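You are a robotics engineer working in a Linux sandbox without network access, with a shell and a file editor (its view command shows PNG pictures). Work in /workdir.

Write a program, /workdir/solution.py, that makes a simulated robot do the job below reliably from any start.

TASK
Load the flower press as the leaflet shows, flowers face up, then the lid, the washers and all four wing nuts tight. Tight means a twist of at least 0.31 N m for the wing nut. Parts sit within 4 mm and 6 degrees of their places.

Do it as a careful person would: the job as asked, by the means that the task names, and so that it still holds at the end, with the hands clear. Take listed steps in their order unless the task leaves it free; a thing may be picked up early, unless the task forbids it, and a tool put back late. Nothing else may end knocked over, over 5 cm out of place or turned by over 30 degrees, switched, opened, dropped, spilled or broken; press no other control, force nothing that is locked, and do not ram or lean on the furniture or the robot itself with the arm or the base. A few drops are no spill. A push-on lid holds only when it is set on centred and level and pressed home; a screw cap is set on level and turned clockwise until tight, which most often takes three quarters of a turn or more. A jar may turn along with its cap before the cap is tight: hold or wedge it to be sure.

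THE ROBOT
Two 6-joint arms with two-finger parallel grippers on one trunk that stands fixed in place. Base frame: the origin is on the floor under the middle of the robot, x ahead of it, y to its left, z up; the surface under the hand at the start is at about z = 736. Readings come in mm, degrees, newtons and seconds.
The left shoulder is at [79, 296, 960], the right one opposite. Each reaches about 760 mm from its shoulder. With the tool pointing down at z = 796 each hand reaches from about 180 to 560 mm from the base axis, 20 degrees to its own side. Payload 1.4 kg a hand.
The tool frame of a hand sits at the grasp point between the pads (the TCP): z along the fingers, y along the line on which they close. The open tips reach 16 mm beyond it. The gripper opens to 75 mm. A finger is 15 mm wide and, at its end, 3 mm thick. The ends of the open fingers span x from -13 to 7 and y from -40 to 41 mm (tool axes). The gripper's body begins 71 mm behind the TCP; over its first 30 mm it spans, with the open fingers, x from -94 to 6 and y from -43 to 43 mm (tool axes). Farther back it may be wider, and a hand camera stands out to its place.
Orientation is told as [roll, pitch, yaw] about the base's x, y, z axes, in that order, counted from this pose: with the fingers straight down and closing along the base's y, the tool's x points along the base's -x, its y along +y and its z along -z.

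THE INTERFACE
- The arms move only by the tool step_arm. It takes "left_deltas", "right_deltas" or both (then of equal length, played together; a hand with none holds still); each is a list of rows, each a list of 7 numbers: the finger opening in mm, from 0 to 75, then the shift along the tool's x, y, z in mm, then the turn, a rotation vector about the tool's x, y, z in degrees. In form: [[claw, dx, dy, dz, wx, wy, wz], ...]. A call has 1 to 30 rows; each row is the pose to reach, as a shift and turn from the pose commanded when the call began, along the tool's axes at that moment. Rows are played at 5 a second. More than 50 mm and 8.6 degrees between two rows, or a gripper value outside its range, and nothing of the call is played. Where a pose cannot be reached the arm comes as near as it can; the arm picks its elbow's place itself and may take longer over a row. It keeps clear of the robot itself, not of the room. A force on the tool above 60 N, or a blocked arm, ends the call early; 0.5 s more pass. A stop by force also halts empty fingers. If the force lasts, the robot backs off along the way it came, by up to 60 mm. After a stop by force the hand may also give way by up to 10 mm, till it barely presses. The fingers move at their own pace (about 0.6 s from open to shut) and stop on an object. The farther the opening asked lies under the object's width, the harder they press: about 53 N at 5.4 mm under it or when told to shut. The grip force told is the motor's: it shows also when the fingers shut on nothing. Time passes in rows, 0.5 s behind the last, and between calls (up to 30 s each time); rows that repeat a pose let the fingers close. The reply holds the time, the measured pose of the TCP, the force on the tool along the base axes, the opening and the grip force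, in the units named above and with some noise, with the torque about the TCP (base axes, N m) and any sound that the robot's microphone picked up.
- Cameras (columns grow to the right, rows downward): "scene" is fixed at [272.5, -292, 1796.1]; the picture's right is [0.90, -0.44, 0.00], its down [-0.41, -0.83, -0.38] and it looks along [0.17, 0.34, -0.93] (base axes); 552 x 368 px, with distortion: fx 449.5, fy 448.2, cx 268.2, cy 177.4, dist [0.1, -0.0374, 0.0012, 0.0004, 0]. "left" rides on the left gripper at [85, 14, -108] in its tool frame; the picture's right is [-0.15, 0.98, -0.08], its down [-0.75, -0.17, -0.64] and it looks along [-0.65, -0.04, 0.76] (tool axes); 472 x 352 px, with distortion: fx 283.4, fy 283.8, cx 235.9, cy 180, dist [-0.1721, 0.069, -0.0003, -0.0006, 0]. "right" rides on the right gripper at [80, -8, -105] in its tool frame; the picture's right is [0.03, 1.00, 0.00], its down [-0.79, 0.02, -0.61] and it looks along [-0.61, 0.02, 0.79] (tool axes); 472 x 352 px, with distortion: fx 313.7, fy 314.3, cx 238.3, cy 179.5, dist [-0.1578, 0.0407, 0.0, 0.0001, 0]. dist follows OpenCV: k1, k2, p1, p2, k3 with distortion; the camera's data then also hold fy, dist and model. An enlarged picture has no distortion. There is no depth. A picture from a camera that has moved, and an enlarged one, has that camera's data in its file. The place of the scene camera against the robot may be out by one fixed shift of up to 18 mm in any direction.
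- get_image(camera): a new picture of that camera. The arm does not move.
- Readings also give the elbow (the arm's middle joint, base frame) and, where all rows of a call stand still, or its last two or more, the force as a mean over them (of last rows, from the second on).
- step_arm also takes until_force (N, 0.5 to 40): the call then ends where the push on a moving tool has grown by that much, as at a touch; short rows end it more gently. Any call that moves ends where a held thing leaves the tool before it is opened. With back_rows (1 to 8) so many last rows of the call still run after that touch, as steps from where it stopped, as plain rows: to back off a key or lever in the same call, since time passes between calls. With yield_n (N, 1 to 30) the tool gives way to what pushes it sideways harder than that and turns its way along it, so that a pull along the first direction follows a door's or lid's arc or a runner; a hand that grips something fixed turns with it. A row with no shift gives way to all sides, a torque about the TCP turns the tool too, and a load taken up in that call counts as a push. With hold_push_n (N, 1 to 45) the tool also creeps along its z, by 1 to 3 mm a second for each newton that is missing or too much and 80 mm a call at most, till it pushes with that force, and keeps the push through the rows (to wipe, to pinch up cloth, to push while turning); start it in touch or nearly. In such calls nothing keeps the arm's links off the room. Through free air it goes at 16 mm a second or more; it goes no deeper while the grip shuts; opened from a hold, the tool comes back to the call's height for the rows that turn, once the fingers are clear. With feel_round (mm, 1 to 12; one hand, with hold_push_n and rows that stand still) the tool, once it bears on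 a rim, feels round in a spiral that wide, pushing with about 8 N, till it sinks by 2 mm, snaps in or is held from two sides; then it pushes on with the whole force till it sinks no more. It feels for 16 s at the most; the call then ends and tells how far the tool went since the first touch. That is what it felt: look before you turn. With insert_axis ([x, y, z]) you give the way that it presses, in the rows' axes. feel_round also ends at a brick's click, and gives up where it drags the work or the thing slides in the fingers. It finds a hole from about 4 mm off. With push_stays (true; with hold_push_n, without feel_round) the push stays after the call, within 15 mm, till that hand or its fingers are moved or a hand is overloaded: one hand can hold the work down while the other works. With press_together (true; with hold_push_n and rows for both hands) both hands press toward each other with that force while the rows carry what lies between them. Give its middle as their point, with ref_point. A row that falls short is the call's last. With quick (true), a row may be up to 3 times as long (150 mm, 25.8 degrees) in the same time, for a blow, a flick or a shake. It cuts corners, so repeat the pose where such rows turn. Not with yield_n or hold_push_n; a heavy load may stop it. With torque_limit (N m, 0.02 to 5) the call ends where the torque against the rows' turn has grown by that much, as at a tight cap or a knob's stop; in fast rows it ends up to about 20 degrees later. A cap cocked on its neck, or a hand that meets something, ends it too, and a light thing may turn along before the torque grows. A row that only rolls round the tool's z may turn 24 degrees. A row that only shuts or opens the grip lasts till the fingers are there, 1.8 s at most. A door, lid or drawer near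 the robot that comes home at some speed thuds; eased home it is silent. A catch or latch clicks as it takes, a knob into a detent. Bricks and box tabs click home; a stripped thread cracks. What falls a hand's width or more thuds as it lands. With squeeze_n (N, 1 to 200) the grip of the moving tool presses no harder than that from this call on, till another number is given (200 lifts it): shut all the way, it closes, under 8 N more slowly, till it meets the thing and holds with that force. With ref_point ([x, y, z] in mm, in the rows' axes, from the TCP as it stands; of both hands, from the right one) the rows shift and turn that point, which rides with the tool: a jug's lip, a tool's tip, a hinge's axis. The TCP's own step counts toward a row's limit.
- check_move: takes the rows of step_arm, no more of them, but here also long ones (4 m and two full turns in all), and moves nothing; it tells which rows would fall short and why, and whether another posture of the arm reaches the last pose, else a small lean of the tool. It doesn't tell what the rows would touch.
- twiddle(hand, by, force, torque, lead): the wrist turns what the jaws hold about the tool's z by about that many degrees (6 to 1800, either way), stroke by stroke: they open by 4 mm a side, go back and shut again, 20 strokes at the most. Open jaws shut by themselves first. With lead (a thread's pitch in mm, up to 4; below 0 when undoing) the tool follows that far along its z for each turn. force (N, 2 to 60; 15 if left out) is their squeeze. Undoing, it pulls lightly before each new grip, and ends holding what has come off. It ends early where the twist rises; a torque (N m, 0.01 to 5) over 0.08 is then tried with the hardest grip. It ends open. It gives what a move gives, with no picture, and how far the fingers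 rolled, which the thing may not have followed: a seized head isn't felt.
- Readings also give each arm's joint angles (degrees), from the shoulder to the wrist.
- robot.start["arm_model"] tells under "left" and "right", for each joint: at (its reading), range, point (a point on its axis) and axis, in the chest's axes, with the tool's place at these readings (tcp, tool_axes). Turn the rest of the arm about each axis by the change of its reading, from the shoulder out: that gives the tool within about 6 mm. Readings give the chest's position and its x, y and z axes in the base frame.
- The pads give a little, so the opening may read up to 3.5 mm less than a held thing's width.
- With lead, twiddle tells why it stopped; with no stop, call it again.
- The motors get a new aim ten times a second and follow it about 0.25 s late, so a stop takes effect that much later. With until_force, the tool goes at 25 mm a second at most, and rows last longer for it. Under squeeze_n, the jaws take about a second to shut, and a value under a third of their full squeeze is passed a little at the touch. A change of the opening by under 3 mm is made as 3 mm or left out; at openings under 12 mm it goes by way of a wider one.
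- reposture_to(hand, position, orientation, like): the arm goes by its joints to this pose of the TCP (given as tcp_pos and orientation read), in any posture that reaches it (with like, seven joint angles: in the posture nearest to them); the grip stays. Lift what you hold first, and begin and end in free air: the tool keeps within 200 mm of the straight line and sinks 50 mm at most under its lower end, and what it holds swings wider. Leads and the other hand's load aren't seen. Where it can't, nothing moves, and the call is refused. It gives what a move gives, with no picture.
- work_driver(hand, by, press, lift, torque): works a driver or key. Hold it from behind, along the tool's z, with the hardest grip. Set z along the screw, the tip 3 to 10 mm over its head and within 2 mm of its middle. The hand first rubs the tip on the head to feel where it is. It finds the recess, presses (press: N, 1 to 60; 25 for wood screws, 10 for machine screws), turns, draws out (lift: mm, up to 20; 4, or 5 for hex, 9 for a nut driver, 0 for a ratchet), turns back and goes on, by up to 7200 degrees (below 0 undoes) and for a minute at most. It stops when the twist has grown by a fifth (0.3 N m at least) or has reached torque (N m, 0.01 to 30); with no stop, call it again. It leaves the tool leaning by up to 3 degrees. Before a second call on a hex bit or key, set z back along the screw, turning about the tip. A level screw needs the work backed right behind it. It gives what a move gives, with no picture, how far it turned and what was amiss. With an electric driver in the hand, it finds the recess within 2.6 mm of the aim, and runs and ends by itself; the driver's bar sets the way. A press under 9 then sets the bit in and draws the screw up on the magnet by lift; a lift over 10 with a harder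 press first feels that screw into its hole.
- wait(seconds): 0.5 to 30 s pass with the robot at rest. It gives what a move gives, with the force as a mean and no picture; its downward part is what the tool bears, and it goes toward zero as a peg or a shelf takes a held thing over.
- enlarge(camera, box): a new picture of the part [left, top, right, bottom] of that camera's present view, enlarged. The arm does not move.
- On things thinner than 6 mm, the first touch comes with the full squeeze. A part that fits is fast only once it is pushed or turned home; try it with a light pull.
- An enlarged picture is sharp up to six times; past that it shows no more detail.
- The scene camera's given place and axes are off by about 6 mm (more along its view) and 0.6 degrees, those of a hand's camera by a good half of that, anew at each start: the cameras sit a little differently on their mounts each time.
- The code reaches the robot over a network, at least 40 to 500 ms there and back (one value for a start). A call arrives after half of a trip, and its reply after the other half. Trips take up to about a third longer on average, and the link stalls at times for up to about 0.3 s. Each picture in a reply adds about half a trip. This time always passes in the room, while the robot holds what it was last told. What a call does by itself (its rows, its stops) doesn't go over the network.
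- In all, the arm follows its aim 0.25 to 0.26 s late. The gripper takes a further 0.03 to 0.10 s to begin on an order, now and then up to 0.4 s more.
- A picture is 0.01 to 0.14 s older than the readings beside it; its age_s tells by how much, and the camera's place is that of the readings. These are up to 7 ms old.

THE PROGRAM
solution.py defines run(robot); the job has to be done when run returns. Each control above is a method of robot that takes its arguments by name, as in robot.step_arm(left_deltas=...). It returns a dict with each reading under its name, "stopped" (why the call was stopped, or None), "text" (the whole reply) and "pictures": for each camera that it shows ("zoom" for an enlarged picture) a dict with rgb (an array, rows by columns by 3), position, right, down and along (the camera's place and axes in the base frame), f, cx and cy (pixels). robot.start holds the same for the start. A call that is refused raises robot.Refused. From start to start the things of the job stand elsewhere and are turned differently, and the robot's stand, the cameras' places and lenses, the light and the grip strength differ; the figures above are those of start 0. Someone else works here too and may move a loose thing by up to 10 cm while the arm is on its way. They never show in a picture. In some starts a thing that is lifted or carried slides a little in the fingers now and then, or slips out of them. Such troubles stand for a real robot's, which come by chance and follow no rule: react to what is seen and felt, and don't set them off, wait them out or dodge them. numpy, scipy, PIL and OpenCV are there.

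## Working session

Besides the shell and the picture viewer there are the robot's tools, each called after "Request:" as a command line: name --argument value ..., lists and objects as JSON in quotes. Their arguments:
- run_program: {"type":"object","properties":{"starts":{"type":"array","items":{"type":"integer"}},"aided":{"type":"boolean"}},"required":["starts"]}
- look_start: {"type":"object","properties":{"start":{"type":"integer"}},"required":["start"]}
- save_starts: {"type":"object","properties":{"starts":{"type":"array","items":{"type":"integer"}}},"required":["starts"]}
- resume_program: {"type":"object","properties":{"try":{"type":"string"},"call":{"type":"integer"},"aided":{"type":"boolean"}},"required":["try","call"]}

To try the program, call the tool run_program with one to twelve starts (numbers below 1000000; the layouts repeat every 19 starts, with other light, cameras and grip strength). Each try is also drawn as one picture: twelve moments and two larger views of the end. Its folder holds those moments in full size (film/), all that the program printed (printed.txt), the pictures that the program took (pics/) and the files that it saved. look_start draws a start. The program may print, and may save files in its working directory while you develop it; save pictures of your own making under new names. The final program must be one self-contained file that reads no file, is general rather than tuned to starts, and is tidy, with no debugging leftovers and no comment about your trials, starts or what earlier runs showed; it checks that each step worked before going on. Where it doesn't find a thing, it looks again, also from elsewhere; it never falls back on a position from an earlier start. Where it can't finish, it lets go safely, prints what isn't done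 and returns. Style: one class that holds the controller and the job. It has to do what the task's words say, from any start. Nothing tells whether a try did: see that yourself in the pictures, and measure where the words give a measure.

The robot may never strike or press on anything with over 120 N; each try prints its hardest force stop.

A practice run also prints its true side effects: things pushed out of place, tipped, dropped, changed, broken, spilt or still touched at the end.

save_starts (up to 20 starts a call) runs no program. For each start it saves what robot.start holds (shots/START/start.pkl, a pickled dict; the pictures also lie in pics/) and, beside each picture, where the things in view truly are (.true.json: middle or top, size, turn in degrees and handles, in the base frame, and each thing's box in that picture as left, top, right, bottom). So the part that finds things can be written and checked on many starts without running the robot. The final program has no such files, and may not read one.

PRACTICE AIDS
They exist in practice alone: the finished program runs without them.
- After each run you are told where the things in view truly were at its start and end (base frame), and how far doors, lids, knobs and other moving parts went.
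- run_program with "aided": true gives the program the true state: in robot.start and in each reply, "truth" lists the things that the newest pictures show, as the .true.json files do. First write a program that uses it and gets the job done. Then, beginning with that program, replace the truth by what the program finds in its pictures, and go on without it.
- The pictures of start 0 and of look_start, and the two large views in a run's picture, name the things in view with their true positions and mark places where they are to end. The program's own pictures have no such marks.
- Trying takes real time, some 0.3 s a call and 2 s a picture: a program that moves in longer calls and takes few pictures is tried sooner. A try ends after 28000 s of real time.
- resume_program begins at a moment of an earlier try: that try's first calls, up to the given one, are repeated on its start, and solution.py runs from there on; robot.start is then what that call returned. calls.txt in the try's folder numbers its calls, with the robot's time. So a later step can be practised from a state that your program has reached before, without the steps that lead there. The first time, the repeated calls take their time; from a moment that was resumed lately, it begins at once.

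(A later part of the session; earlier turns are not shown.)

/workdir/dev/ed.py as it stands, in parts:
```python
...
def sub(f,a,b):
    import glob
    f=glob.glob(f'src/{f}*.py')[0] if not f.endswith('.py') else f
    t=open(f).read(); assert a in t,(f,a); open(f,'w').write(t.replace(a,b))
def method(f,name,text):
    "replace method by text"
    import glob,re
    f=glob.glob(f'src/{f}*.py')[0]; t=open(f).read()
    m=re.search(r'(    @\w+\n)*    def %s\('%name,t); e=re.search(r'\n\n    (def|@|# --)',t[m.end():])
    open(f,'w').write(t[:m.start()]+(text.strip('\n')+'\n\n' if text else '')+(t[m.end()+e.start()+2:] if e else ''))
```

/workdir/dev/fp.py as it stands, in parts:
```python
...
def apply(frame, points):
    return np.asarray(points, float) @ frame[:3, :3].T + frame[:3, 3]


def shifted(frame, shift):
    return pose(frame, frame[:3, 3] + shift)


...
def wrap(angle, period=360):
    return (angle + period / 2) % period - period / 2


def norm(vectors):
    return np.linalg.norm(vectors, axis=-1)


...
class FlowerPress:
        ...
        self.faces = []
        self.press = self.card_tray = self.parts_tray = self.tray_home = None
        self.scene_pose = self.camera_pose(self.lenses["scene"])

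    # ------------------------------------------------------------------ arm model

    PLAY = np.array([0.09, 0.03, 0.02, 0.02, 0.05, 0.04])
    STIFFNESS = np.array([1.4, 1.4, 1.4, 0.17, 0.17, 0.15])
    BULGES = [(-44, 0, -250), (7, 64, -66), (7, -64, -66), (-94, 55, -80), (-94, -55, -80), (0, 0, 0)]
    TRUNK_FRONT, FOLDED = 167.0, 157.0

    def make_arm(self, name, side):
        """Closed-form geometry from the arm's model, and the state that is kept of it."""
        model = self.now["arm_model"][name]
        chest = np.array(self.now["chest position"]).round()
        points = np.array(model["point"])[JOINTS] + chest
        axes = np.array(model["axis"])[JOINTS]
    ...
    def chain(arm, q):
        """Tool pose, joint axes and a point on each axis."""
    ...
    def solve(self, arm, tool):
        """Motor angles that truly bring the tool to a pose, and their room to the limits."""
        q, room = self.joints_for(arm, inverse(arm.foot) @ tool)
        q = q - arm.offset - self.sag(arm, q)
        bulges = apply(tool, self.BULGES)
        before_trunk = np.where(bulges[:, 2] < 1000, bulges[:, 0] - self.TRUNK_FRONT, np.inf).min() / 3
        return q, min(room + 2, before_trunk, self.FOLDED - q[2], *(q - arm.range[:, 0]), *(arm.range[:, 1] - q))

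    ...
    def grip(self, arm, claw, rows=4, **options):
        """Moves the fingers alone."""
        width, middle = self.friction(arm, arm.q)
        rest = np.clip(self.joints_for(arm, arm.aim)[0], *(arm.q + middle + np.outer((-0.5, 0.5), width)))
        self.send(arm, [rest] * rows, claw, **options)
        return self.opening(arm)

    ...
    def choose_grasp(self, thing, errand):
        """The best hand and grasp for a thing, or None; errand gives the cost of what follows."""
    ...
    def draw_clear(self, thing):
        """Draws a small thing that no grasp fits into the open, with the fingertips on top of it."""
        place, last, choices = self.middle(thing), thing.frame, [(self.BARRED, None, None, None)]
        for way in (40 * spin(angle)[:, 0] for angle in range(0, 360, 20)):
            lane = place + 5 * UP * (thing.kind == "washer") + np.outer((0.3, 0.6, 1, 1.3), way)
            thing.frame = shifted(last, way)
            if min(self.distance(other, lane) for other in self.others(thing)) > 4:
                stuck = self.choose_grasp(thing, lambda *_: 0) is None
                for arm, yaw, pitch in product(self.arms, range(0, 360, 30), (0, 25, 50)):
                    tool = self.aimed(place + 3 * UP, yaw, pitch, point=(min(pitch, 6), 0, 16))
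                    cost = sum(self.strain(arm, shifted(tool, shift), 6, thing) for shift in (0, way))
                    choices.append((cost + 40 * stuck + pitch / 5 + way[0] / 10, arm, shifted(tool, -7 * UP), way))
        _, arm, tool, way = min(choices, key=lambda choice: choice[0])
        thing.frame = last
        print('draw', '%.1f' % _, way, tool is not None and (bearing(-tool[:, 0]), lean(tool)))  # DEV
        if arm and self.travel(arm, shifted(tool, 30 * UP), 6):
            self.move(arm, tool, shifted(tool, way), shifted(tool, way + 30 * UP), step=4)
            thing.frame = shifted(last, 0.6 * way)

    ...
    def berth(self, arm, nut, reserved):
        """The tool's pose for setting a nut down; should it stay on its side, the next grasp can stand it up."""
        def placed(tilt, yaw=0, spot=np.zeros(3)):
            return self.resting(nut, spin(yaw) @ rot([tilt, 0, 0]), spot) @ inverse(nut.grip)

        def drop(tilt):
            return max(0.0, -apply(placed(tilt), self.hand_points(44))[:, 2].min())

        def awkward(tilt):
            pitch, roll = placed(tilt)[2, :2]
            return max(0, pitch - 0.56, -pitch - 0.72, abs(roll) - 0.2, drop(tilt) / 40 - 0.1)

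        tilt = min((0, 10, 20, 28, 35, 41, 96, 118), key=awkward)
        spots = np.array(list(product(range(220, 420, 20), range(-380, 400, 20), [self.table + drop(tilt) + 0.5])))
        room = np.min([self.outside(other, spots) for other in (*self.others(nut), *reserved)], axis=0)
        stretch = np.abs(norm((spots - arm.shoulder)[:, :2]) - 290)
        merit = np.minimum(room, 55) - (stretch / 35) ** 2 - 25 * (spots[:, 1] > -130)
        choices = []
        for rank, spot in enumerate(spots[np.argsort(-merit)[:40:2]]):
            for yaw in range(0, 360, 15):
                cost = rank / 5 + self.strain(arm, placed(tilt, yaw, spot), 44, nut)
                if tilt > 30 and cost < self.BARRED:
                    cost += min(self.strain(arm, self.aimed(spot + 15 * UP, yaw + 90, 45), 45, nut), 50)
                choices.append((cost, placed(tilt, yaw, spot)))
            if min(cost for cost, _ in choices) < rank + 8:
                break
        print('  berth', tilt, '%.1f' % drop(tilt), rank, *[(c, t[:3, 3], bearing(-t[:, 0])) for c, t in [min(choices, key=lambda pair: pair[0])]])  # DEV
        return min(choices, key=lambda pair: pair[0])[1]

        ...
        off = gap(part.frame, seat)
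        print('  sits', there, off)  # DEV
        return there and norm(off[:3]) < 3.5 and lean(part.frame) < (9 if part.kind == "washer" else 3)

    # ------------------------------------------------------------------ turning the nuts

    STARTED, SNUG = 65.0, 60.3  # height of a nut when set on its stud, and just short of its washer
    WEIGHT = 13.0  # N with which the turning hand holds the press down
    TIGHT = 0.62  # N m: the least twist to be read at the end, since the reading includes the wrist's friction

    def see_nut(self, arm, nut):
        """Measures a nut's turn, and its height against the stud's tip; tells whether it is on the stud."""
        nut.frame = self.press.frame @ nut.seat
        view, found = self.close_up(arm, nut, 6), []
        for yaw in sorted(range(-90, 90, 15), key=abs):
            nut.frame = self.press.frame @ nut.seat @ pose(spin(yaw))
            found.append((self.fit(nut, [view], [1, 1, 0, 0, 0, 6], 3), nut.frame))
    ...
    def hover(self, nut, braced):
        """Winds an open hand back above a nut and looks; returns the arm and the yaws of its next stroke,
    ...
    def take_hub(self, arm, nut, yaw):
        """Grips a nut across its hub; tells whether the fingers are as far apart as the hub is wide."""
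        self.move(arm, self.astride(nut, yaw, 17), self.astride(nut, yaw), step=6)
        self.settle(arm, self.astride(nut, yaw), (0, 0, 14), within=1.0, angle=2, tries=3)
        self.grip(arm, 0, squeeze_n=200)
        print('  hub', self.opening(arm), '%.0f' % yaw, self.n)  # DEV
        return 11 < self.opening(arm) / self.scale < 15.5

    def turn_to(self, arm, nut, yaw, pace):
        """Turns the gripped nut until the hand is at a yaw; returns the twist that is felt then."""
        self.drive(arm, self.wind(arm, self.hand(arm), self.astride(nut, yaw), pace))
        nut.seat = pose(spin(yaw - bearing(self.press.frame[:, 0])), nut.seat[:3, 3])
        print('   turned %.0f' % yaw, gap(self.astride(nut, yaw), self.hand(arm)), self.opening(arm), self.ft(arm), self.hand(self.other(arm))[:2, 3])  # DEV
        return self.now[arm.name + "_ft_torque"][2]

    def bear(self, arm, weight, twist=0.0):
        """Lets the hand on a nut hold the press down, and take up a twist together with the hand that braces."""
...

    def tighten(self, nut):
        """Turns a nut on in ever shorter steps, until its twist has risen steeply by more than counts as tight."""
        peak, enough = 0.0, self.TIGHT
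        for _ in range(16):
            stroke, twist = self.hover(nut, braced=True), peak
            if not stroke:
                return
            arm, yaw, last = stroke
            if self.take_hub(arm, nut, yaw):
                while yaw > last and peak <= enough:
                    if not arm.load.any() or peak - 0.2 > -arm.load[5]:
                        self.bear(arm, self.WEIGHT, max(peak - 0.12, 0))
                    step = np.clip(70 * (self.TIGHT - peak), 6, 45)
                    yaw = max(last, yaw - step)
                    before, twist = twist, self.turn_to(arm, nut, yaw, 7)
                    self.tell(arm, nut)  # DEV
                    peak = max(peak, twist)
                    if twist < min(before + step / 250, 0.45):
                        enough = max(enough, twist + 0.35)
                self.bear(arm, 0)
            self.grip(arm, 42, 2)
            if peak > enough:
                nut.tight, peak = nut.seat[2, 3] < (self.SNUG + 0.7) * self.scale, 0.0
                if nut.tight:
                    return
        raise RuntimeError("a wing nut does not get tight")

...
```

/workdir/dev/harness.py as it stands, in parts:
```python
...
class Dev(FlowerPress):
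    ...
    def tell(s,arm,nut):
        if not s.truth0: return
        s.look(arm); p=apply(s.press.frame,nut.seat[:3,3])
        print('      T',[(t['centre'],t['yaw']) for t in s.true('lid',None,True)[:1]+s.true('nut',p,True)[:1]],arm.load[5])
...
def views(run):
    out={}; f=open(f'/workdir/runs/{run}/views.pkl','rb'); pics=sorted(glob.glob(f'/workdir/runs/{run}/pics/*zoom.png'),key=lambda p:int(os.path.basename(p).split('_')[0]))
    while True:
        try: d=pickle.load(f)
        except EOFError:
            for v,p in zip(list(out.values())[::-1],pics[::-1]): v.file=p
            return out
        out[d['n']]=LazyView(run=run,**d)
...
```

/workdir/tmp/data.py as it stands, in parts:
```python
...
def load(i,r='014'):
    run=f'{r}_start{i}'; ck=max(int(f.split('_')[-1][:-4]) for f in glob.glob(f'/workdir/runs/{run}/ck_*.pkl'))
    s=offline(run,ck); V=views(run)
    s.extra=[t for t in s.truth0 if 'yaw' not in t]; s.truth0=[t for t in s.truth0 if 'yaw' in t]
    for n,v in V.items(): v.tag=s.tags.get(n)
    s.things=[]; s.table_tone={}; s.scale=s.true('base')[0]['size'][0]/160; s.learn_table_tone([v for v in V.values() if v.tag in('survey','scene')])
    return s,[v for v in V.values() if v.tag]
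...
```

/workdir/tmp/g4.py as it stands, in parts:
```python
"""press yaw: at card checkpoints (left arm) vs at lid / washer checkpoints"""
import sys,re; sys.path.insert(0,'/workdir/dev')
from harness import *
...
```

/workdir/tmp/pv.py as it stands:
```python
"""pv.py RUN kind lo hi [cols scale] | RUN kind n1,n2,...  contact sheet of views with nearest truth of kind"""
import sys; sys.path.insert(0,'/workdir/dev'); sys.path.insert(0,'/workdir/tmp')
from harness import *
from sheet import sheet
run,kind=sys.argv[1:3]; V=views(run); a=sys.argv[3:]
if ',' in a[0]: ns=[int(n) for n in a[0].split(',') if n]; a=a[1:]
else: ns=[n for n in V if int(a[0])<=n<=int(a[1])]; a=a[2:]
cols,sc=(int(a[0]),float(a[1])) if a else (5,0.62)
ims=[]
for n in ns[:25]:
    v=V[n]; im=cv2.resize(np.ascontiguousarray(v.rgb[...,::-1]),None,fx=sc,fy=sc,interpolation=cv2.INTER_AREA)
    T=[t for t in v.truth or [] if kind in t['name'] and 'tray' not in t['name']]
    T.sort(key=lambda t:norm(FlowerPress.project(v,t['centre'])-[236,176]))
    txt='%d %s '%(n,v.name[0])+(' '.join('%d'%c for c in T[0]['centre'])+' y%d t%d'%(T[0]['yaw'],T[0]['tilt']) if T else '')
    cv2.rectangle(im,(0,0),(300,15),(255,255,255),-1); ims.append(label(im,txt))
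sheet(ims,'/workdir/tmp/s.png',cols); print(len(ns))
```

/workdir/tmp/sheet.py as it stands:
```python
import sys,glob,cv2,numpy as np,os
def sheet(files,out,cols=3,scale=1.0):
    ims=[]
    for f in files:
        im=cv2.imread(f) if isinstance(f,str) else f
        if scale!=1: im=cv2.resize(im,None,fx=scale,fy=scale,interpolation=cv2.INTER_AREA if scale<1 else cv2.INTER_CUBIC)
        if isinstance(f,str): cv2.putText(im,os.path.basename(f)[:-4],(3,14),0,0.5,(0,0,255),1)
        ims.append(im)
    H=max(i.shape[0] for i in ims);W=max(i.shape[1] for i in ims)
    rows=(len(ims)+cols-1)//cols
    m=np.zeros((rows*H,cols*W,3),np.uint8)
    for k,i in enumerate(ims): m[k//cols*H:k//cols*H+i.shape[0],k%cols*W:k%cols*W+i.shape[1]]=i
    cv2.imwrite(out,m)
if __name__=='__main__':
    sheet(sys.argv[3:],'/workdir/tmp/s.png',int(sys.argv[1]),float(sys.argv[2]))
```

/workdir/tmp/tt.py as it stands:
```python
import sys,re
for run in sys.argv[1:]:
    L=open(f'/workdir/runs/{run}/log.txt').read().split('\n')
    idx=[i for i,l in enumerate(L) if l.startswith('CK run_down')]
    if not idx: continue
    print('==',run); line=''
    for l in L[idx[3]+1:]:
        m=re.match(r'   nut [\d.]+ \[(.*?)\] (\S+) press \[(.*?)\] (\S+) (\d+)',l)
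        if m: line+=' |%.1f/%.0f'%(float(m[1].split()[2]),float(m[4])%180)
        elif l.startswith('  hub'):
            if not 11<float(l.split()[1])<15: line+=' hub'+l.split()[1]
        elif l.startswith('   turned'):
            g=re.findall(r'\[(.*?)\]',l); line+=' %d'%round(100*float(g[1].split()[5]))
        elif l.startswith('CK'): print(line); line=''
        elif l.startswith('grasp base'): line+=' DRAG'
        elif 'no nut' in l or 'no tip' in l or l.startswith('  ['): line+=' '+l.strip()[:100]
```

```bash
cd /workdir && awk '/^CK pansy/{on=1} on{print} /^CK spacer/{if(on)exit}' runs/033_start35/log.txt | grep -v "bring\|held 0.[89]. 1" | cut -c1-150 | head -50; python3 tmp/ev.py "STEP get_to" "CK pansy" 30 033_start32
```

```text
CK pansy 649 t=1149 real=1629
grasp card [545.63 380.92 764.9 ] ('left', [(0, 0, -4.5), 0, -13, 5, 0], 68, '2.2')
   spot card 0.67 0.84 [546.56 375.96 767.02] 113 0
   settled [-0.65 -0.04 -1.4   0.36  0.09  0.11] [ -9.35  60.    59.49  58.89  94.19 103.8 ]
   settled [-0.62 -0.3  -0.59  0.24  0.18  0.07] [ -9.42  59.93  59.69  58.58  94.4  103.81]
  seized 47.2 [-0.16 -0.08  0.77 -0.24 -0.19 -0.32]
   off [-0.13  0.23 -0.37  0.04  0.01 -0.01]
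  gate -9.0 -9.0 [-0.18  0.03 19.86  0.43  0.11  0.1 ] [ 0.4   1.   -1.5  -0.03  0.    0.  ] 685
   off [-0.97 -0.92  0.64  0.3  -0.31 -0.17]
   off [ 1.37  1.8   0.64 -0.31  0.11  0.24]
   off [-2.11 -2.24  0.37  0.1  -0.06 -0.46]
   off [ 1.76  2.51  0.67 -0.25  0.05  0.62]
   off [-2.07 -2.33  0.18  0.03  0.02 -0.6 ]
  gate 2.7 1.7 [ 2.23 -0.56  4.67 -0.08  0.8   0.11] [-1.5   0.1   0.2  -0.01 -0.02  0.03] 714
   off [ 1.45  1.77  0.36 -0.11 -0.24  0.67]
   off [-1.69 -2.16 -0.44 -0.07 -0.1  -0.42]
   off [-1.46 -1.77 -0.37  1.05 -0.79 -0.35]
   off [ 1.69  1.89 -0.15 -0.45  0.36  0.03]
   off [-0.62 -0.83  0.17  0.58 -0.36 -0.17]
  gate 3.4 1.7 [ 2.19 -0.13  5.01 -0.07  1.13  0.23] [ 1.3  -0.6  -0.8   0.   -0.02  0.02] 751
   off [-1.42 -1.5  -1.15  1.54 -0.54 -0.32]
   off [-1.46 -1.32 -0.17  1.99 -0.97 -0.08]
   off [-0.76 -0.85 -0.33  1.27 -0.35  0.09]
   off [-0.62 -0.78 -0.71  1.62 -0.32 -0.15]
   off [-0.36 -0.24 -0.97  2.27 -1.57 -0.01]
  gate 5.3 1.7 [ 1.57 -0.3   5.11 -0.34  2.86 -0.03] [-0.8   1.   -0.2  -0.03  0.   -0.01] 822
   off [-1.22 -1.06 -0.59  3.52 -1.84 -0.19]
   off [-0.94 -0.36 -0.75  4.65 -2.74 -0.05]
   spot card 0.71 0.74 [546.19 375.9  765.86] 113 0
grasp card [546.19 375.9  765.86] ('left', [(0, 0, -2), 0, -13, 5, 0], 68, '5.0')
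   spot card 0.66 0.81 [547.92 376.37 766.83] 113 0
   settled [ 0.79  0.15 -0.25 -0.17 -0.28  0.17] [ -9.22  60.11  58.87  59.66  94.82 104.01]
   settled [-0.63 -0.31 -0.1  -0.23  0.05  0.17] [ -9.22  60.12  58.91  59.3   94.82 104.  ]
  seized 46.8 [-0.16 -0.11  0.13  0.23 -0.03 -0.32]
   off [-0.24 -0.62 -0.74 -0.24 -0.56 -1.25]
   off [ 0.17  1.12  0.46  0.11 -0.96  0.34]
   off [-0.18  0.05  0.44 -0.15 -0.76 -0.12]
  gate -6.4 -9.0 [ 0.14  0.59 22.57 -0.03  0.24 -0.69] [ 0.    0.4   0.1  -0.02  0.   -0.04] 976
   off [-1.42 -0.23  0.39  0.55 -0.1  -0.34]
   off [ 1.73  1.83  0.47 -0.36  0.22  0.4 ]
   off [-1.42 -2.08  0.34  0.   -0.09 -0.23]
   off [ 2.18  2.43  0.62  0.07 -0.12  0.32]
   off [ 0.92  0.9   0.45 -0.33  0.27  0.17]
  gate 2.1 1.7 [-1.33  0.22  4.36 -0.06 -0.47 -0.16] [-0.4  -1.4   0.3   0.01 -0.04  0.03] 1002
   support 0.88
  sits True [-0.53 -0.6  -0.11 -0.11 -0.14 -0.37]
CK spacer 1008 t=1673 real=2630
== 033_start32 16
 tray 535,334,746 l(np.float64(-148.67297673761774),0,5),90,0,0,0 c3.0.. GRIP3.8
 tray 423,338,746 l(np.float64(-148.67297673761774),70,5),90,0,0,0 c3.4.. GRIP3.8
 tray 423,336,746 l(np.float64(-148.67297673761774),70,5),90,0,0,0 c3.4.. GRIP3.8
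 nut 327,-99,745 None s.45/.79
 nut 282,-141,745 None s.47/.71
 base 511,91,774 l(-52,0,54),0,0,0,0 c3.4 B.91.. GRIP58.5 B.79 CK STEP arrange
 card 303,286,755 l(0,0,-0.4),180,-13,5,0 c7.9 s.69/.97 s.75/.94
 card 301,272,755 l(0,0,-0.4),0,-13,5,0 c6.8 s.73/.90.. GRIP45.5 g-7.5 g-8.0 sup0.87 SITST CK spacer 365
 card 392,421,755 l(0,0,-4.5),180,-13,5,0 c1.1 s.78/.89 s.78/.95
 card 392,406,756 l(0,0,-2),180,-13,5,0 c3.6 s.73/.94.. GRIP45.8 g-8.8 g-7.8 sup0.98 SITST CK daisy 439
 card 457,276,755 l(0,0,-4.5),0,-13,5,0 c1.1 s.86/.90 s.82/.94
 card 534,275,755 l(0,0,-0.4),180,-13,5,0 c7.3 s.46/.60 s.30/.52 s.20/.44 s.20/.31 s.17/.68 s.84/.91
 card 546,415,755 l(0,0,-0.4),0,-13,5,0 c7.8 s.61/.70 s.28/.50 s.20/.30 s.17/.27 s.16/.30 s.16/.26 s.74/.91
 card 454,257,756 l(0,0,-4.5),180,-13,5,0 c1.1 s.76/.94.. GRIP45.8 g-7.6 g-7.7 sup0.92 SITST CK spacer 518
 card 466,424,755 l(0,0,-4.5),180,-13,5,0 c1.1 s.67/.80 s.71/.83
 card 470,406,756 l(0,0,-2),180,-13,5,0 c3.6 s.64/.85.. GRIP45.5 g0.2 g-10.6 g-8.2 sup0.96 SITST CK pansy 616
```

```bash
cd /workdir && awk '/^CK pansy/{on=1} on{print} /^CK spacer/{if(on)exit}' runs/033_start35/log.txt | sed -n 14,52p | cut -c1-150;  python3 tmp/pv.py 033_start35 spacer 686 712 6 0.52
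```

```text
   held 0.93 1 [-0.13 -0.01  0.27 -0.06 -0.15 -0.04] 47.2
  gate -9.0 -9.0 [-0.18  0.03 19.86  0.43  0.11  0.1 ] [ 0.4   1.   -1.5  -0.03  0.    0.  ] 685
   bring 45.8 [ 0.04 -0.16  0.78 -0.07 -0.17 -0.08] 688
   held 0.87 1 [ 1.02  0.05 -0.28 -0.11 -0.38 -0.06] 47.2
   off [-0.97 -0.92  0.64  0.3  -0.31 -0.17]
   bring 45.8 [-0.38 -0.38  0.51 -0.05 -0.01 -0.11] 692
   held 0.93 1 [-0.96 -0.05  0.26  0.06  0.28  0.02] 47.2
   off [ 1.37  1.8   0.64 -0.31  0.11  0.24]
   bring 45.8 [-0.18 -0.04  0.74 -0.25  0.05  0.1 ] 697
   held 0.91 1 [ 1.11  0.11 -0.46 -0.12 -0.35 -0.14] 47.2
   off [-2.11 -2.24  0.37  0.1  -0.06 -0.46]
   bring 45.8 [-0.    0.16  0.38  0.09 -0.06 -0.05] 701
   held 0.92 1 [-1.11 -0.11  0.49  0.12  0.35  0.15] 47.2
   off [ 1.76  2.51  0.67 -0.25  0.05  0.62]
   bring 45.8 [-0.37 -0.35  0.61 -0.4   0.15  0.02] 706
   held 0.91 1 [ 1.19  0.13 -0.56 -0.15 -0.42 -0.13] 47.2
   off [-2.07 -2.33  0.18  0.03  0.02 -0.6 ]
   bring 45.5 [-0.4  -0.03  0.05  0.46 -0.32 -0.06] 711
   bring 45.5 [-0.4  -0.03  0.05  0.46 -0.32 -0.06] 711
   held 0.90 1 [ 1.14  0.09 -0.34 -0.09 -0.24 -0.15] 47.2
  gate 2.7 1.7 [ 2.23 -0.56  4.67 -0.08  0.8   0.11] [-1.5   0.1   0.2  -0.01 -0.02  0.03] 714
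   bring 47.8 [-0.91  0.06  0.28  0.87 -0.27 -0.11] 715
   bring 45.8 [ 0.27 -0.02  0.28  0.47 -0.36  0.15] 719
   held 0.90 1 [-1.24 -0.15  0.48  0.27  0.54  0.44] 47.2
   off [ 1.45  1.77  0.36 -0.11 -0.24  0.67]
   bring 45.8 [-0.13 -0.33  0.25 -0.25 -0.14 -0.06] 724
   held 0.89 1 [ 1.09  0.24 -0.91 -0.14 -0.13 -0.07] 47.2
   off [-1.69 -2.16 -0.44 -0.07 -0.1  -0.42]
   bring 45.8 [-0.07 -0.12 -0.29  0.29 -0.42 -0.2 ] 728
   held 0.92 1 [ 1.22  0.07 -0.21 -0.16 -0.84 -0.24] 47.2
   off [-1.46 -1.77 -0.37  1.05 -0.79 -0.35]
   bring 45.8 [ 0.37  0.18 -0.4  -0.2   0.24  0.14] 739
   held 0.89 1 [-1.81 -0.07  0.31  0.05  0.28 -0.07] 47.2
   off [ 1.69  1.89 -0.15 -0.45  0.36  0.03]
   bring 45.8 [-0.11  0.02 -0.01 -0.12  0.07 -0.01] 745
   held 0.89 1 [ 1.28 -0.03 -0.07 -0.07 -0.82 -0.03] 47.2
   off [-0.62 -0.83  0.17  0.58 -0.36 -0.17]
   bring 45.5 [-0.31 -0.42 -0.13  0.58 -0.36 -0.17] 748
   bring 45.5 [-0.31 -0.42 -0.13  0.58 -0.36 -0.17] 748
16
```

View /workdir/tmp/s.png

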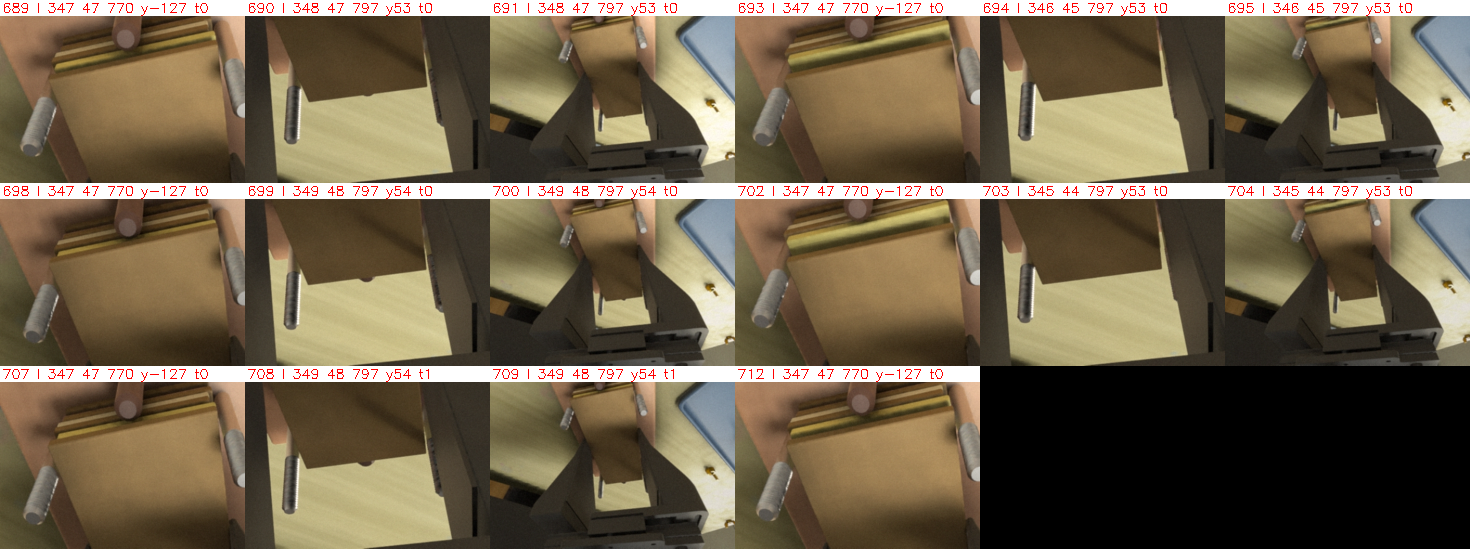

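```bash
cd /workdir && python3 tmp/ev.py "CK lid" "CK run_down" 60 033_start33 | cut -c1-200 | awk '{k=$1 $2 $3; if(k!=p) print; p=k}' | head -42
```

```text
== 033_start33 39
 s.67/.87 s.69/.87 s.69/.85 s.29/.58 s.27/.57 s.13/.28 s.12/.31 s.43/.55 s.35/.58 s.34/.56 s.14/.46 s.13/.48 s.12/.29 s.31/.27 s.30/.27 s.29/.38 s.21/.31 s.17/.24 s.17/.27 s.14/.29 s.25/.38 s.20/.33 s
 wash 576,-223,757 r(0,0,-4.5),120,0,0,0 c1.9 s.59/.85.. GRIP15.7 g-9.8 sup0.90 SITST CK washer 851
 wash 596,-336,757 r(0,0,-4.5),255,0,0,7 c4.5 s.55/.92.. GRIP16.5 g-8.3 sup0.87 SITST CK washer 887
 wash 602,-385,757 r(0,0,-4.5),90,0,0,-7 c5.1 s.52/.89!. GRIP16.8 g-8.6 sup0.87 SITST CK washer 931 s.65/.82
 wash 568,-279,747 None s.67/.83
 wash 571,-276,747 None s.62/.82
 wash 563,-237,747 None
 wash 550,-241,747 r(0,0,-0.4),105,0,0,0 c5.1
 wash 539,-250,747 r(0,0,-0.4),105,0,0,0 c4.4
 wash 533,-262,747 r(0,0,-0.4),90,0,0,0 c4.4
 wash 530,-276,747 r(0,0,-0.4),90,0,0,0 c4.4
 wash 533,-290,747 r(0,0,-0.4),90,0,0,0 c4.4
 wash 539,-302,747 r(0,0,-0.4),90,0,0,0 c4.4
 wash 550,-311,747 r(0,0,-0.4),90,0,0,0 c4.4
 wash 563,-315,747 r(0,0,-0.4),15,0,8,0 c7.0
 wash 577,-315,747 None DRAW11.3 s.64/.81
 wash 541,-277,747 r(0,0,-0.4),270,0,0,0 c7.2 s.51/.89.. GRIP15.7 g-7.4 sup0.88 SITST CK washer 1016 CK STEP close_press
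 nut 560,-377,754 r(0,0,6.5),0,14,15,0 c11.0 s.57/.94.. GRIP2.6 g-9.4 nut65.39 CK nut 1056
 nut 386,-385,748 r(0,0,13),90,0,27,0 c9.5 s.52/.92.. GRIP30.4 berth41 s.37/.88
 nut 348,-229,751 r(0,0,6.5),180,14,0,0 c8.3 s.39/.94.. GRIP2.6 g-8.2 nut65.24 CK nut 1117
 nut 427,-230,748 r(0,0,13),-90,0,0,0 c14.7 s.58/.94.. GRIP30.4 berth96 s.57/.70
 nut 337,-219,749 r(0,0,13),90,0,45,0 c5.7 s.41/.87.. GRIP30.2 berth20 s.45/.88
 nut 340,-220,751 r(0,0,6.5),180,14,0,0 c8.1 s.43/.92.. GRIP2.6 g-8.0 nut65.57 CK nut 1198
 nut 460,-291,748 None s.57/.81
 nut 460,-290,748 None s.56/.89
 nut 452,-252,749 None
 nut 439,-256,749 r(0,0,13),90,0,45,0 c4.1
 nut 429,-265,749 r(0,0,13),90,0,45,0 c4.2
 nut 422,-277,749 r(0,0,13),90,0,45,0 c4.4
 nut 419,-291,749 r(0,0,13),90,0,45,0 c4.5
 nut 422,-305,749 r(0,0,13),90,0,45,0 c4.5
 nut 429,-317,749 r(0,0,13),90,0,45,0 c4.5
 nut 439,-326,749 r(0,0,13),90,0,45,0 c4.3
 nut 452,-330,749 r(0,0,13),90,0,45,0 c4.2
 nut 466,-330,749 None DRAW1.6 s.58/.92
 nut 457,-289,747 r(0,0,9),140,0,35,0 c34.7 s.56/.91.. GRIP25.8 berth96 s.57/.90
 nut 342,-223,747 r(0,0,13),90,0,45,0 c6.1 s.35/.87!!.! GRIP30.4 berth41 s.35/.90
 nut 346,-250,751 r(0,0,6.5),180,14,0,0 c8.2 s.36/.70.. GRIP2.6 g-8.1 nut65.26 CK nut 1313
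 base 352,-34,782 r(0,0,67),90,0,0,0 c2.8 B.87.. GRIP24.4 B.89 nut65.49 nut65.1 nut64.42 nut63.95 nut63.6 nut63.16 nut62.53 nut62.09 nut61.66 nut61.19 nut60.6 nut60.11 CK run_down 1449
```

```bash
cd /workdir && python3 tmp/ev.py "STEP close" "CK run_down" 90 033_start36 | cut -c1-170 | grep -v "None$\|c[0-9.]*$" | head -42; python3 tmp/ev.py "STEP close" "CK run_down" 90 033_start24 | cut -c1-170 | grep -v "None$\|c[0-9.]*$" | head -12
```

```text
== 033_start36 68
 nut 223,83,758 None s.49/.90
 nut 223,83,758 None s.47/.89
 nut 260,70,758 l(0,0,11.5),0,12,0,0 c7.9 DRAW7.0 s.34/.71
 nut 401,-165,762 r(0,0,6.5),0,14,0,0 c8.2 s.22/.35 s.22/.33 s.22/.35 s.22/.37 s.22/.39 s.21/.38 s.18/.32 s.18/.31 s.17/.29 s.17/.33 s.17/.32 s.17/.32
 nut 222,46,758 None s.29/.92
 nut 260,32,758 r(0,0,6.5),180,14,0,0 c6.5 DRAW8.1 s.31/.91
 nut 307,-264,755 r(0,0,13),90,0,0,0 c13.8 s.64/.94... GRIP28.3 berth96 s.53/.87
 nut 231,68,758 None s.31/.92
 nut 269,54,758 r(0,0,6.5),180,14,0,0 c6.0 DRAW7.8 s.31/.91
 nut 341,-374,756 r(0,0,13),90,0,45,0 c5.6 s.62/.93.... GRIP28.5 berth41 s.33/.91
 nut 337,-389,758 r(0,0,6.5),180,14,0,0 c8.2 s.37/.90.. GRIP2.2 g-6.6 nut65.32 CK nut 1162
 nut 342,-285,755 r(0,0,13),90,0,0,0 c14.3 s.60/.91.. GRIP28.3 berth96 s.60/.87
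 nut 340,-374,755 r(0,0,13),90,0,0,0 c14.1 s.62/.94!... GRIP28.3 berth118 s.59/.86
 nut 340,-379,757 r(0,0,13),90,0,45,0 c5.1 s.32/.88.. GRIP28.1 berth20 s.35/.92
 nut 339,-382,758 r(0,0,6.5),180,14,0,0 c8.0 s.30/.92.. GRIP2.2 g-7.0 nut65.59 CK nut 1284 s.58/.90 s.17/.21 s.16/.29 s.16/.27 s.16/.24 s.16/.26 s.16/.24 s.25/.24 s.25/.2
 nut 454,-89,762 r(0,0,6.5),0,14,0,0 c8.6 s.50/.93.. GRIP2.2 g-6.4 nut65.57 CK nut 1385 s.20/.24 s.17/.19 s.16/.20 s.16/.20 s.15/.29 s.15/.26 s.25/.29 s.25/.31 s.24/.28 s
 nut 240,91,758 r(0,0,6.5),180,14,15,0 c16.6 s.33/.89.. GRIP2.2 g-8.4 nut65.71 CK nut 1471 nut65.73 nut65.43 nut64.96 nut64.32 nut63.88 nut63.44 nut62.82 nut62.28 nut61.8
== 033_start24 68
 nut 221,60,752 l(0,0,6.5),0,14,0,0 c8.2 s.62/.91. s.60/.91
 nut 222,60,752 l(0,0,9),0,13,0,0 c8.8 s.67/.90. s.57/.90
 nut 413,-183,752 r(0,0,6.5),0,14,0,0 c8.3 s.50/.93.. GRIP2.3 g-7.1 nut65.73 CK nut 1046
 nut 487,-202,755 r(0,0,6.5),0,14,0,0 c8.1 s.44/.92.. GRIP2.3 g-7.1 nut65.91 CK nut 1085
 nut 520,-263,755 r(0,0,6.5),0,14,0,0 c8.7 s.24/.41 s.24/.27 s.22/.38 s.22/.38 s.21/.41 s.21/.34
 nut 221,59,752 l(0,0,11.5),0,12,0,0 c9.8 s.59/.89 s.61/.91
 nut 259,46,752 l(0,0,6.5),0,14,15,0 c8.0 DRAW5.5 s.61/.87
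 nut 206,87,752 l(0,0,6.5),0,14,0,0 c11.7 s.12/.32 s.12/.32 s.62/.88 s.44/.87 s.24/.48 s.24/.45 s.24/.42 s.23/.44 s.23/.45 s.23/.44 s.25/.33 s.25/.37 s.25/.36 s.24/.36 s.
 nut 534,-202,755 r(0,0,6.5),0,14,15,0 c11.4 s.41/.93.. GRIP2.3 g-8.6 nut65.89 CK nut 1220 s.24/.49 s.24/.45 s.24/.44 s.24/.41 s.24/.43 s.23/.40 s.24/.37 s.24/.37 s.24/.3
 nut 206,87,752 r(0,0,9),0,13,0,0 c12.1 s.64/.87
 nut 207,87,752 l(0,0,6.5),0,14,15,0 c12.1 s.60/.86
```

```bash
cd /workdir && cat dev/ed.py && cat > tmp/e40.py <<'E'
import sys; sys.path.insert(0,'/workdir/dev')
from ed import *
# camera bulge, on the read pose
sub('10','BULGES = [(-44, 0, -250), (7, 64, -66), (7, -64, -66), (-94, 55, -80), (-94, -55, -80), (0, 0, 0)]',
 'BULGES = [(-44, 0, -250), (7, 64, -66), (7, -64, -66), (-94, 55, -80), (-94, -55, -80), (0, 0, 0), (75, 0, -108)]')
sub('10','bulges = apply(tool, self.BULGES)','bulges = apply(self.chain(arm, q)[0], self.BULGES)')
# berth and draw
sub('60',"merit = np.minimum(room, 55) - (stretch / 35) ** 2 - 25 * (spots[:, 1] > -130)",
 "at_trunk = (spots[:, 0] < 290) & (np.abs(spots[:, 1]) < 190)\n        merit = np.minimum(room, 55) - (stretch / 35) ** 2 - 25 * (spots[:, 1] > -130) - 25 * at_trunk")
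sub('60',"pitch / 5 + way[0] / 10, arm, shifted(tool, -7 * UP), way))","pitch / 5 + remote / 10, arm, shifted(tool, -7 * UP), way))")
sub('60',"stuck = self.choose_grasp(thing, lambda *_: 0) is None\n","stuck, remote = self.choose_grasp(thing, lambda *_: 0) is None, abs(place[0] + way[0] - 380)\n")
# tighten
sub('85',"TIGHT = 0.62  # N m: the least twist to be read at the end, since the reading includes the wrist's friction",
 "TIGHT = 0.88  # N m to be read at the end: the reading includes the friction of the wrist and of the washer")
method('85','tighten','''    def tighten(self, nut):
        """Turns a nut on in ever shorter steps, until it is down on its washer and its twist counts as tight."""
        peak, stops = 0.0, 0
        for _ in range(16):
            stroke = self.hover(nut, braced=True)
            if not stroke:
                return
            arm, yaw, last = stroke
            if self.take_hub(arm, nut, yaw):
                while yaw > last and peak < self.TIGHT:
                    if not arm.load.any() or peak - 0.2 > -arm.load[5]:
                        self.bear(arm, self.WEIGHT, max(peak - 0.12, 0))
                    yaw = max(last, yaw - np.clip(43 - 70 * peak, 6, 43))
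                    peak = max(peak, self.turn_to(arm, nut, yaw, 7))
                    self.tell(arm, nut)  # DEV
                self.bear(arm, 0)
            self.grip(arm, 42, 2)
            if peak >= self.TIGHT:
                nut.tight = nut.seat[2, 3] < (self.SNUG + 0.7 + stops) * self.scale
                peak, stops = self.TIGHT / 2, stops + 1
                if nut.tight or stops > 2:
                    return
        raise RuntimeError("a wing nut does not get tight")
''')
E
python3 tmp/e40.py; python3 tmp/tt.py runs/033_start{23,26,30,31,33,34,35,36,37} | cut -c1-230 | head -50
```

```text
import os; os.chdir('/workdir')
def sub(f,a,b):
    import glob
    f=glob.glob(f'src/{f}*.py')[0] if not f.endswith('.py') else f
    t=open(f).read(); assert a in t,(f,a); open(f,'w').write(t.replace(a,b))
def method(f,name,text):
    "replace method by text"
    import glob,re
    f=glob.glob(f'src/{f}*.py')[0]; t=open(f).read()
    m=re.search(r'(    @\w+\n)*    def %s\('%name,t); e=re.search(r'\n\n    (def|@|# --)',t[m.end():])
    open(f,'w').write(t[:m.start()]+(text.strip('\n')+'\n\n' if text else '')+(t[m.end()+e.start()+2:] if e else ''))Traceback (most recent call last):
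  File "/workdir/tmp/tt.py", line 3, in <module>
    L=open(f'/workdir/runs/{run}/log.txt').read().split('\n')
      ~~~~^^^^^^^^^^^^^^^^^^^^^^^^^^^^^^^^
FileNotFoundError: [Errno 2] No such file or directory: '/workdir/runs/runs/033_start23/log.txt'
```

```bash
cd /workdir && python3 tmp/tt.py 033_start{23,26,30,31,33,34,35,36,37} | cut -c1-250 | head -50
```

```text
== 033_start23
 DRAG |60.0/114 0 1 4 7 4 7 |59.5/113 |59.3/113 1 -3 -2 -3 117
 |59.8/98 |59.7/98 8 3 12 11 21 12 14 |59.4/97 20 13 17 22 123
 |60.2/88 |60.2/88 3 6 3 3 2 15 |59.7/88 17 13 18 19 16 13 |59.3/84 |59.2/85 20 26 119
 |60.1/72 DRAG |60.1/113 5 8 -1 5 5 3 |59.6/113 55 107

== 033_start26
 |60.1/109 7 8 -3 6 6 9 13 |59.7/109 |59.6/109 3 39 5 5 2 3 7 1 2 2 2 |59.2/109 |59.1/109 6 96
 |60.1/109 5 7 4 4 8 2 |59.6/109 |59.6/109 18 24 11 8 11 4 13 |59.4/110 |59.3/110 16 36 133
 |60.0/98 |60.1/98 4 9 2 7 18 19 21 |59.6/98 |59.6/98 25 7 8 30 28 7 10 87
 |59.8/98 7 5 5 21 10 |59.3/98 |59.3/98 30 45 19 59 118

== 033_start30
 |60.0/97 9 5 6 2 6 13 |59.6/97 17 16 18 21 22 31 |59.1/94 30 33 65 104
 |60.0/91 12 2 7 2 9 11 5 DRAG |59.5/99 22 19 19 21 25 20 32 |59.1/98 |59.1/98 28 81
 |59.9/84 |60.0/84 11 10 4 3 2 9 |59.4/83 18 31 18 31 32 40 45 40 30 |59.2/83 40 50 43 32 51 48 51 53 55 53 51 94
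 |60.0/81 3 6 12 5 |59.5/81 9 49 37 87

== 033_start31
 |59.8/97 5 4 19 27 3 6 2 7 |59.3/98 10 5 68
 |60.1/98 4 4 6 8 8 9 |59.6/98 11 4 -1 21 32 56 55 39 |59.3/98 61 47 38 109
 |60.0/97 2 5 -1 10 21 31 25 |59.5/98 41 29 25 19 26 24 26 26 12 11 82
 |60.2/101 2 7 9 7 4 |59.8/101 3 7 5 8 27 |59.3/100 28 41 5 9 8 11 10 12 17 8 58 59 |59.1/102 68

== 033_start33
 |60.0/110 1 6 8 14 16 |59.6/110 15 15 26 34 34 32 36 29 |59.4/108 48 69 100
 |60.0/104 3 5 7 14 14 |59.5/104 17 17 18 20 29 23 17 |59.2/102 45 97
 |60.1/99 4 7 2 7 3 |59.7/99 8 14 20 30 26 37 |59.4/96 33 33 43 43 38 43 82
 |59.9/90 0 4 5 3 |59.5/91 5 39 110

== 033_start34
 DRAG |60.2/104 4 9 4 3 21 31 27 |59.6/102 |59.5/102 23 34 36 32 40 44 45 49 49 49 46 49 52 91
 |59.6/100 9 16 30 17 20 24 37 44 33 37 |59.3/100 |59.3/100 1 44 83
 |59.6/98 8 25 21 25 30 30 41 40 46 42 |59.3/96 |59.2/96 -4 61 89
 |59.7/93 10 4 4 5 15 28 35 |59.2/93 |59.2/93 13 76

== 033_start35
 DRAG |60.0/99 3 4 2 8 9 14 |59.4/99 13 21 15 27 29 50 52 47 |59.0/96 |59.1/96 62 49 66
 |60.0/96 9 3 5 3 6 9 |59.6/96 7 16 25 28 29 32 28 |59.2/94 29 61 49 35 95
 |59.8/93 6 6 14 15 23 32 35 |59.4/91 37 38 45 47 47 49 52 45 89
 |59.8/89 6 4 3 2 2 7 |59.3/89 92

== 033_start36
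 |59.9/107 1 4 11 2 19 20 15 |59.4/106 |59.4/106 18 29 31 30 41 32 35 58 103
 |59.8/103 7 6 3 13 10 9 14 |59.3/103 |59.3/103 23 31 19 32 26 38 36 95
 |59.9/95 |60.0/95 2 4 -1 5 9 10 |59.6/95 13 20 26 29 35 38 39 |59.1/92 |59.2/92 4 42 47 50 51 52 50 53 54 81
 |59.8/89 4 5 7 4 |59.4/89 9 11 102

== 033_start37
 |60.1/98 5 3 7 10 10 16 |59.6/98 5 25 18 20 25 25 28 |59.3/97 |59.2/97 |59.3/97 |59.4/97 |59.6/97 11 19 14 21 24 22 28 28 |59.2/97 |59.2/97 |59.0/97 |59.2/97 19 23 27 29 27 |59.1/96 |59.1/96 22 28 88
```

```bash
cd /workdir && tac runs/033_start37/log.txt | awk '{print} /^CK run_down/{exit}' | tac | awk '{print} /^CK tighten/{exit}' | grep -v "^      T" | cut -c1-170 | sed -n 16,62p
```

```text
   turned -116 [ 2.51  0.68  1.86  0.58 -0.76 -1.06] 11.2 [ 0.   -0.1  12.5   0.01  0.19  0.25] [290.08 -67.14]
   turned -142 [ 3.74  0.84  2.34  0.66 -0.82 -1.03] 11.2 [-0.1   1.7  12.5  -0.02  0.28  0.25] [290.09 -67.18]
   turned -155 [ 3.98  1.13  2.31  0.4  -1.06 -0.79] 11.2 [ 1.6  -0.6  10.5   0.24 -0.1   0.28] [289.81 -67.51]
   nut 0.92 [ 51.67 -29.74  59.26] 23.2 press [330.36   7.87 749.48] 97.0 1755
   nut 0.91 [ 51.62 -30.    59.18] 62.1 press [330.64   8.76 749.73] 97.2 1758
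   nut 0.90 [ 51.63 -29.83  59.32] 87.8 press [329.93   7.84 749.48] 97.0 1761
   nut 0.89 [ 51.69 -29.79  59.37] 109.1 press [330.85   8.46 749.52] 97.1 1764
   nut 0.94 [ 51.58 -29.65  59.56] 110.9 press [330.35   8.11 749.68] 97.1 1767
  hub 12.5 28 1772
   turned 4 [ 1.33  0.15  4.35 -0.4  -0.28 -0.21] 12.5 [ 0.7  -1.2  11.5   0.17  0.02  0.11] [289.98 -69.73]
   turned -20 [ 0.8   0.2   4.24 -0.26 -0.3  -0.47] 12.5 [ 1.2  -1.7  10.3   0.2   0.01  0.19] [290.2  -69.66]
   turned -43 [ 1.11  0.25  4.3  -0.02 -0.22 -0.54] 12.5 [1.5  0.3  8.1  0.05 0.06 0.14] [290.2  -69.66]
   turned -67 [ 1.96 -1.26  4.78 -0.21 -0.17 -0.65] 11.9 [-0.3   0.8  11.7   0.   -0.13  0.21] [290.2  -69.66]
   turned -91 [ 1.32 -1.73  4.71  0.19 -0.64 -0.98] 11.9 [ 3.   -1.1  14.3  -0.2   0.41  0.24] [290.37 -69.6 ]
   turned -115 [ 1.31 -1.97  4.97  0.21 -0.74 -1.03] 11.9 [ 0.3   0.7  10.8   0.06  0.1   0.22] [290.36 -69.55]
   turned -139 [ 0.99 -1.63  5.16  0.48 -0.61 -1.03] 11.9 [ 1.5   1.3  10.    0.13  0.24  0.28] [290.17 -69.51]
   turned -155 [ 1.53 -0.26  5.23  0.46 -0.64 -1.11] 11.9 [ 2.7   0.1  10.2  -0.02  0.08  0.28] [289.94 -69.56]
   nut 0.92 [ 51.57 -29.72  59.16] 158.5 press [331.03   8.41 749.56] 96.9 1794
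   nut 0.92 [ 51.61 -29.39  59.18] -179.4 press [330.73   8.77 749.28] 96.8 1797
   nut 0.91 [ 51.26 -29.85  59.01] -152.0 press [331.28   8.57 749.42] 97.0 1800
   nut 0.91 [ 51.49 -29.81  59.24] -151.6 press [330.15   8.42 749.79] 96.7 1803
  hub 11.9 -55 1806
   turned -79 [ 0.99  0.39  1.95 -0.02 -0.16 -0.71] 11.2 [ 0.3   1.1  11.3  -0.02 -0.08  0.19] [289.9  -69.41]
   turned -102 [ 0.85 -0.05  1.95  0.21 -0.17 -0.43] 11.2 [ 2.8  -1.3  11.    0.21  0.08  0.23] [289.88 -69.39]
   turned -126 [ 1.41 -0.7   2.15  0.27 -0.42 -0.69] 11.6 [-0.3   0.4   9.5   0.21 -0.02  0.27] [289.87 -69.38]
   turned -150 [ 2.23  0.47  2.33  0.36 -0.6  -0.82] 11.6 [ 2.3  -0.9  10.8   0.04 -0.04  0.29] [289.68 -69.33]
   turned -155 [ 2.42  0.47  2.48  0.34 -0.61 -0.81] 11.6 [ 2.5   0.4  11.2  -0.05  0.19  0.27] [289.67 -69.32]
   nut 0.92 [ 51.56 -29.69  59.13] 134.0 press [330.91   8.46 749.45] 96.2 1822
   nut 0.93 [ 51.47 -29.72  59.06] 134.4 press [331.34   9.12 749.28] 96.4 1825
  hub 12.2 51 1828
   turned 28 [ 0.01 -0.21  2.45 -0.07 -0.33 -0.47] 11.6 [ 2.6  -0.3  10.2  -0.21  0.01  0.22] [287.75 -68.37]
   turned 5 [-1.41  0.43  2.46  0.02 -0.21 -1.33] 11.6 [ 4.1  -1.2  12.1  -0.06  0.06  0.28] [286.98 -67.73]
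   turned -18 [-5.27  2.06  2.63  0.88  0.12 -5.12] 11.9 [ 2.3   0.8  12.4  -0.46  0.03  0.88] [286.25 -67.7 ]
CK tighten 1838 t=3148 real=5992
```

```bash
cd /workdir && cat > tmp/g5.py <<'E'
"""true yaw of each nut after its last tightening step"""
import sys,re; sys.path.insert(0,'/workdir/dev')
from harness import *
from itertools import groupby
for run in sys.argv[1:]:
    run=run.replace('runs/',''); V=views(run); print('==',run)
    for l in open(f'runs/{run}/log.txt'):
        if l.startswith('      T'): last=eval(l[7:l.rindex(']')+1])[-1]
        if l.startswith('   turned'): tw=l.split(']')[1].split()[-1]
        if l.startswith('CK tighten'):
            n=int(l.split()[2]); p=np.array(last[0]); ys=[]
            for k in V:
                if k>n-6:
                    T=[t for t in V[k].truth if 'nut' in t['name'] and 'tray' not in t['name'] and norm(np.array(t['centre'])-p)<25]
                    L=[t for t in V[k].truth if 'lid' in t['name'] and 'tray' not in t['name']]
                    if T and L: p=np.array(T[0]['centre']); ys.append(T[0]['yaw']-L[0]['yaw'])
            print(' ',tw,' '.join('%d*%d'%(y,len(list(g))) for y,g in groupby([round(wrap(y-ys[0])/3)*3 for y in ys]))[:200])
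E
python3 tmp/g5.py runs/033_start{23,26,30,31,33,34,35,36,37}
```

```text
== 033_start23
  1.17 0*1 -9*3 72*2 78*1 84*1 90*7 93*1 99*1 105*1 111*1 108*1 111*33
  1.23 0*24 3*9
  1.19 0*8
  1.07 0*1
== 033_start26
  0.96 0*1 -9*1 -6*8 -9*5 -6*5 -9*6 -6*20 0*2 6*3 9*12 6*4
  1.33 0*19 3*1 6*1 9*3 12*13 9*1 12*1 9*1
  0.87 0*1 -18*12 -15*1 -18*2 -15*1 -18*1
  1.18 0*1
== 033_start30
  1.04 0*3 -42*1 -78*1 -114*1 -147*1 177*1 144*1 141*9 108*1 81*1 51*1 24*1 -3*1 -24*1 -30*6 -27*1 -30*4 -27*43
  0.81 0*49
  0.94 0*14
  0.87 0*2
== 033_start31
  0.68 0*4 -42*1 -81*1 -123*1 -162*1 162*1 147*3 111*1 75*1 39*1 6*1 -21*1 -42*22 -39*5 -36*35
  1.09 0*15 3*5 6*35
  0.82 0*1 -3*32
  0.68 0*1
== 033_start33
  1. 0*11 3*45
  0.97 0*3 6*8 3*1 6*1 3*6 6*8 3*6 6*2 3*1
  0.82 0*4 -45*1 -87*1 -129*1 -159*3 162*1 141*2
  1.1 0*1
== 033_start34
  0.91 0*1 -3*54
  0.83 0*36
  0.89 0*16
  0.76 0*1 -9*1
== 033_start35
  0.66 0*21 3*1 0*1 3*2 0*1 3*6 0*1 3*6 0*3 3*15
  0.95 0*33
  0.89 0*13
  0.92 0*1
== 033_start36
  1.03 0*3 -42*1 -81*1 -120*1 -156*1 -174*1 153*1 144*5 132*1 105*1 84*1 63*1 42*1 21*1 6*1 0*45
  0.95 0*1 -6*45
  0.81 0*1 -3*11 0*1
  1.02 0*2
== 033_start37
  0.88 0*15 -42*1 -81*1 -120*1 -159*1 162*1 129*3 90*1 60*1 36*1 0*1 -30*1 -27*2 -24*2 -27*1 -42*1 -54*1 -45*2 -36*29 159*8
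  0.73 0*1 -12*1 -3*2 6*29 -159*8
  1.15 0*29
  0.93 0*2
```

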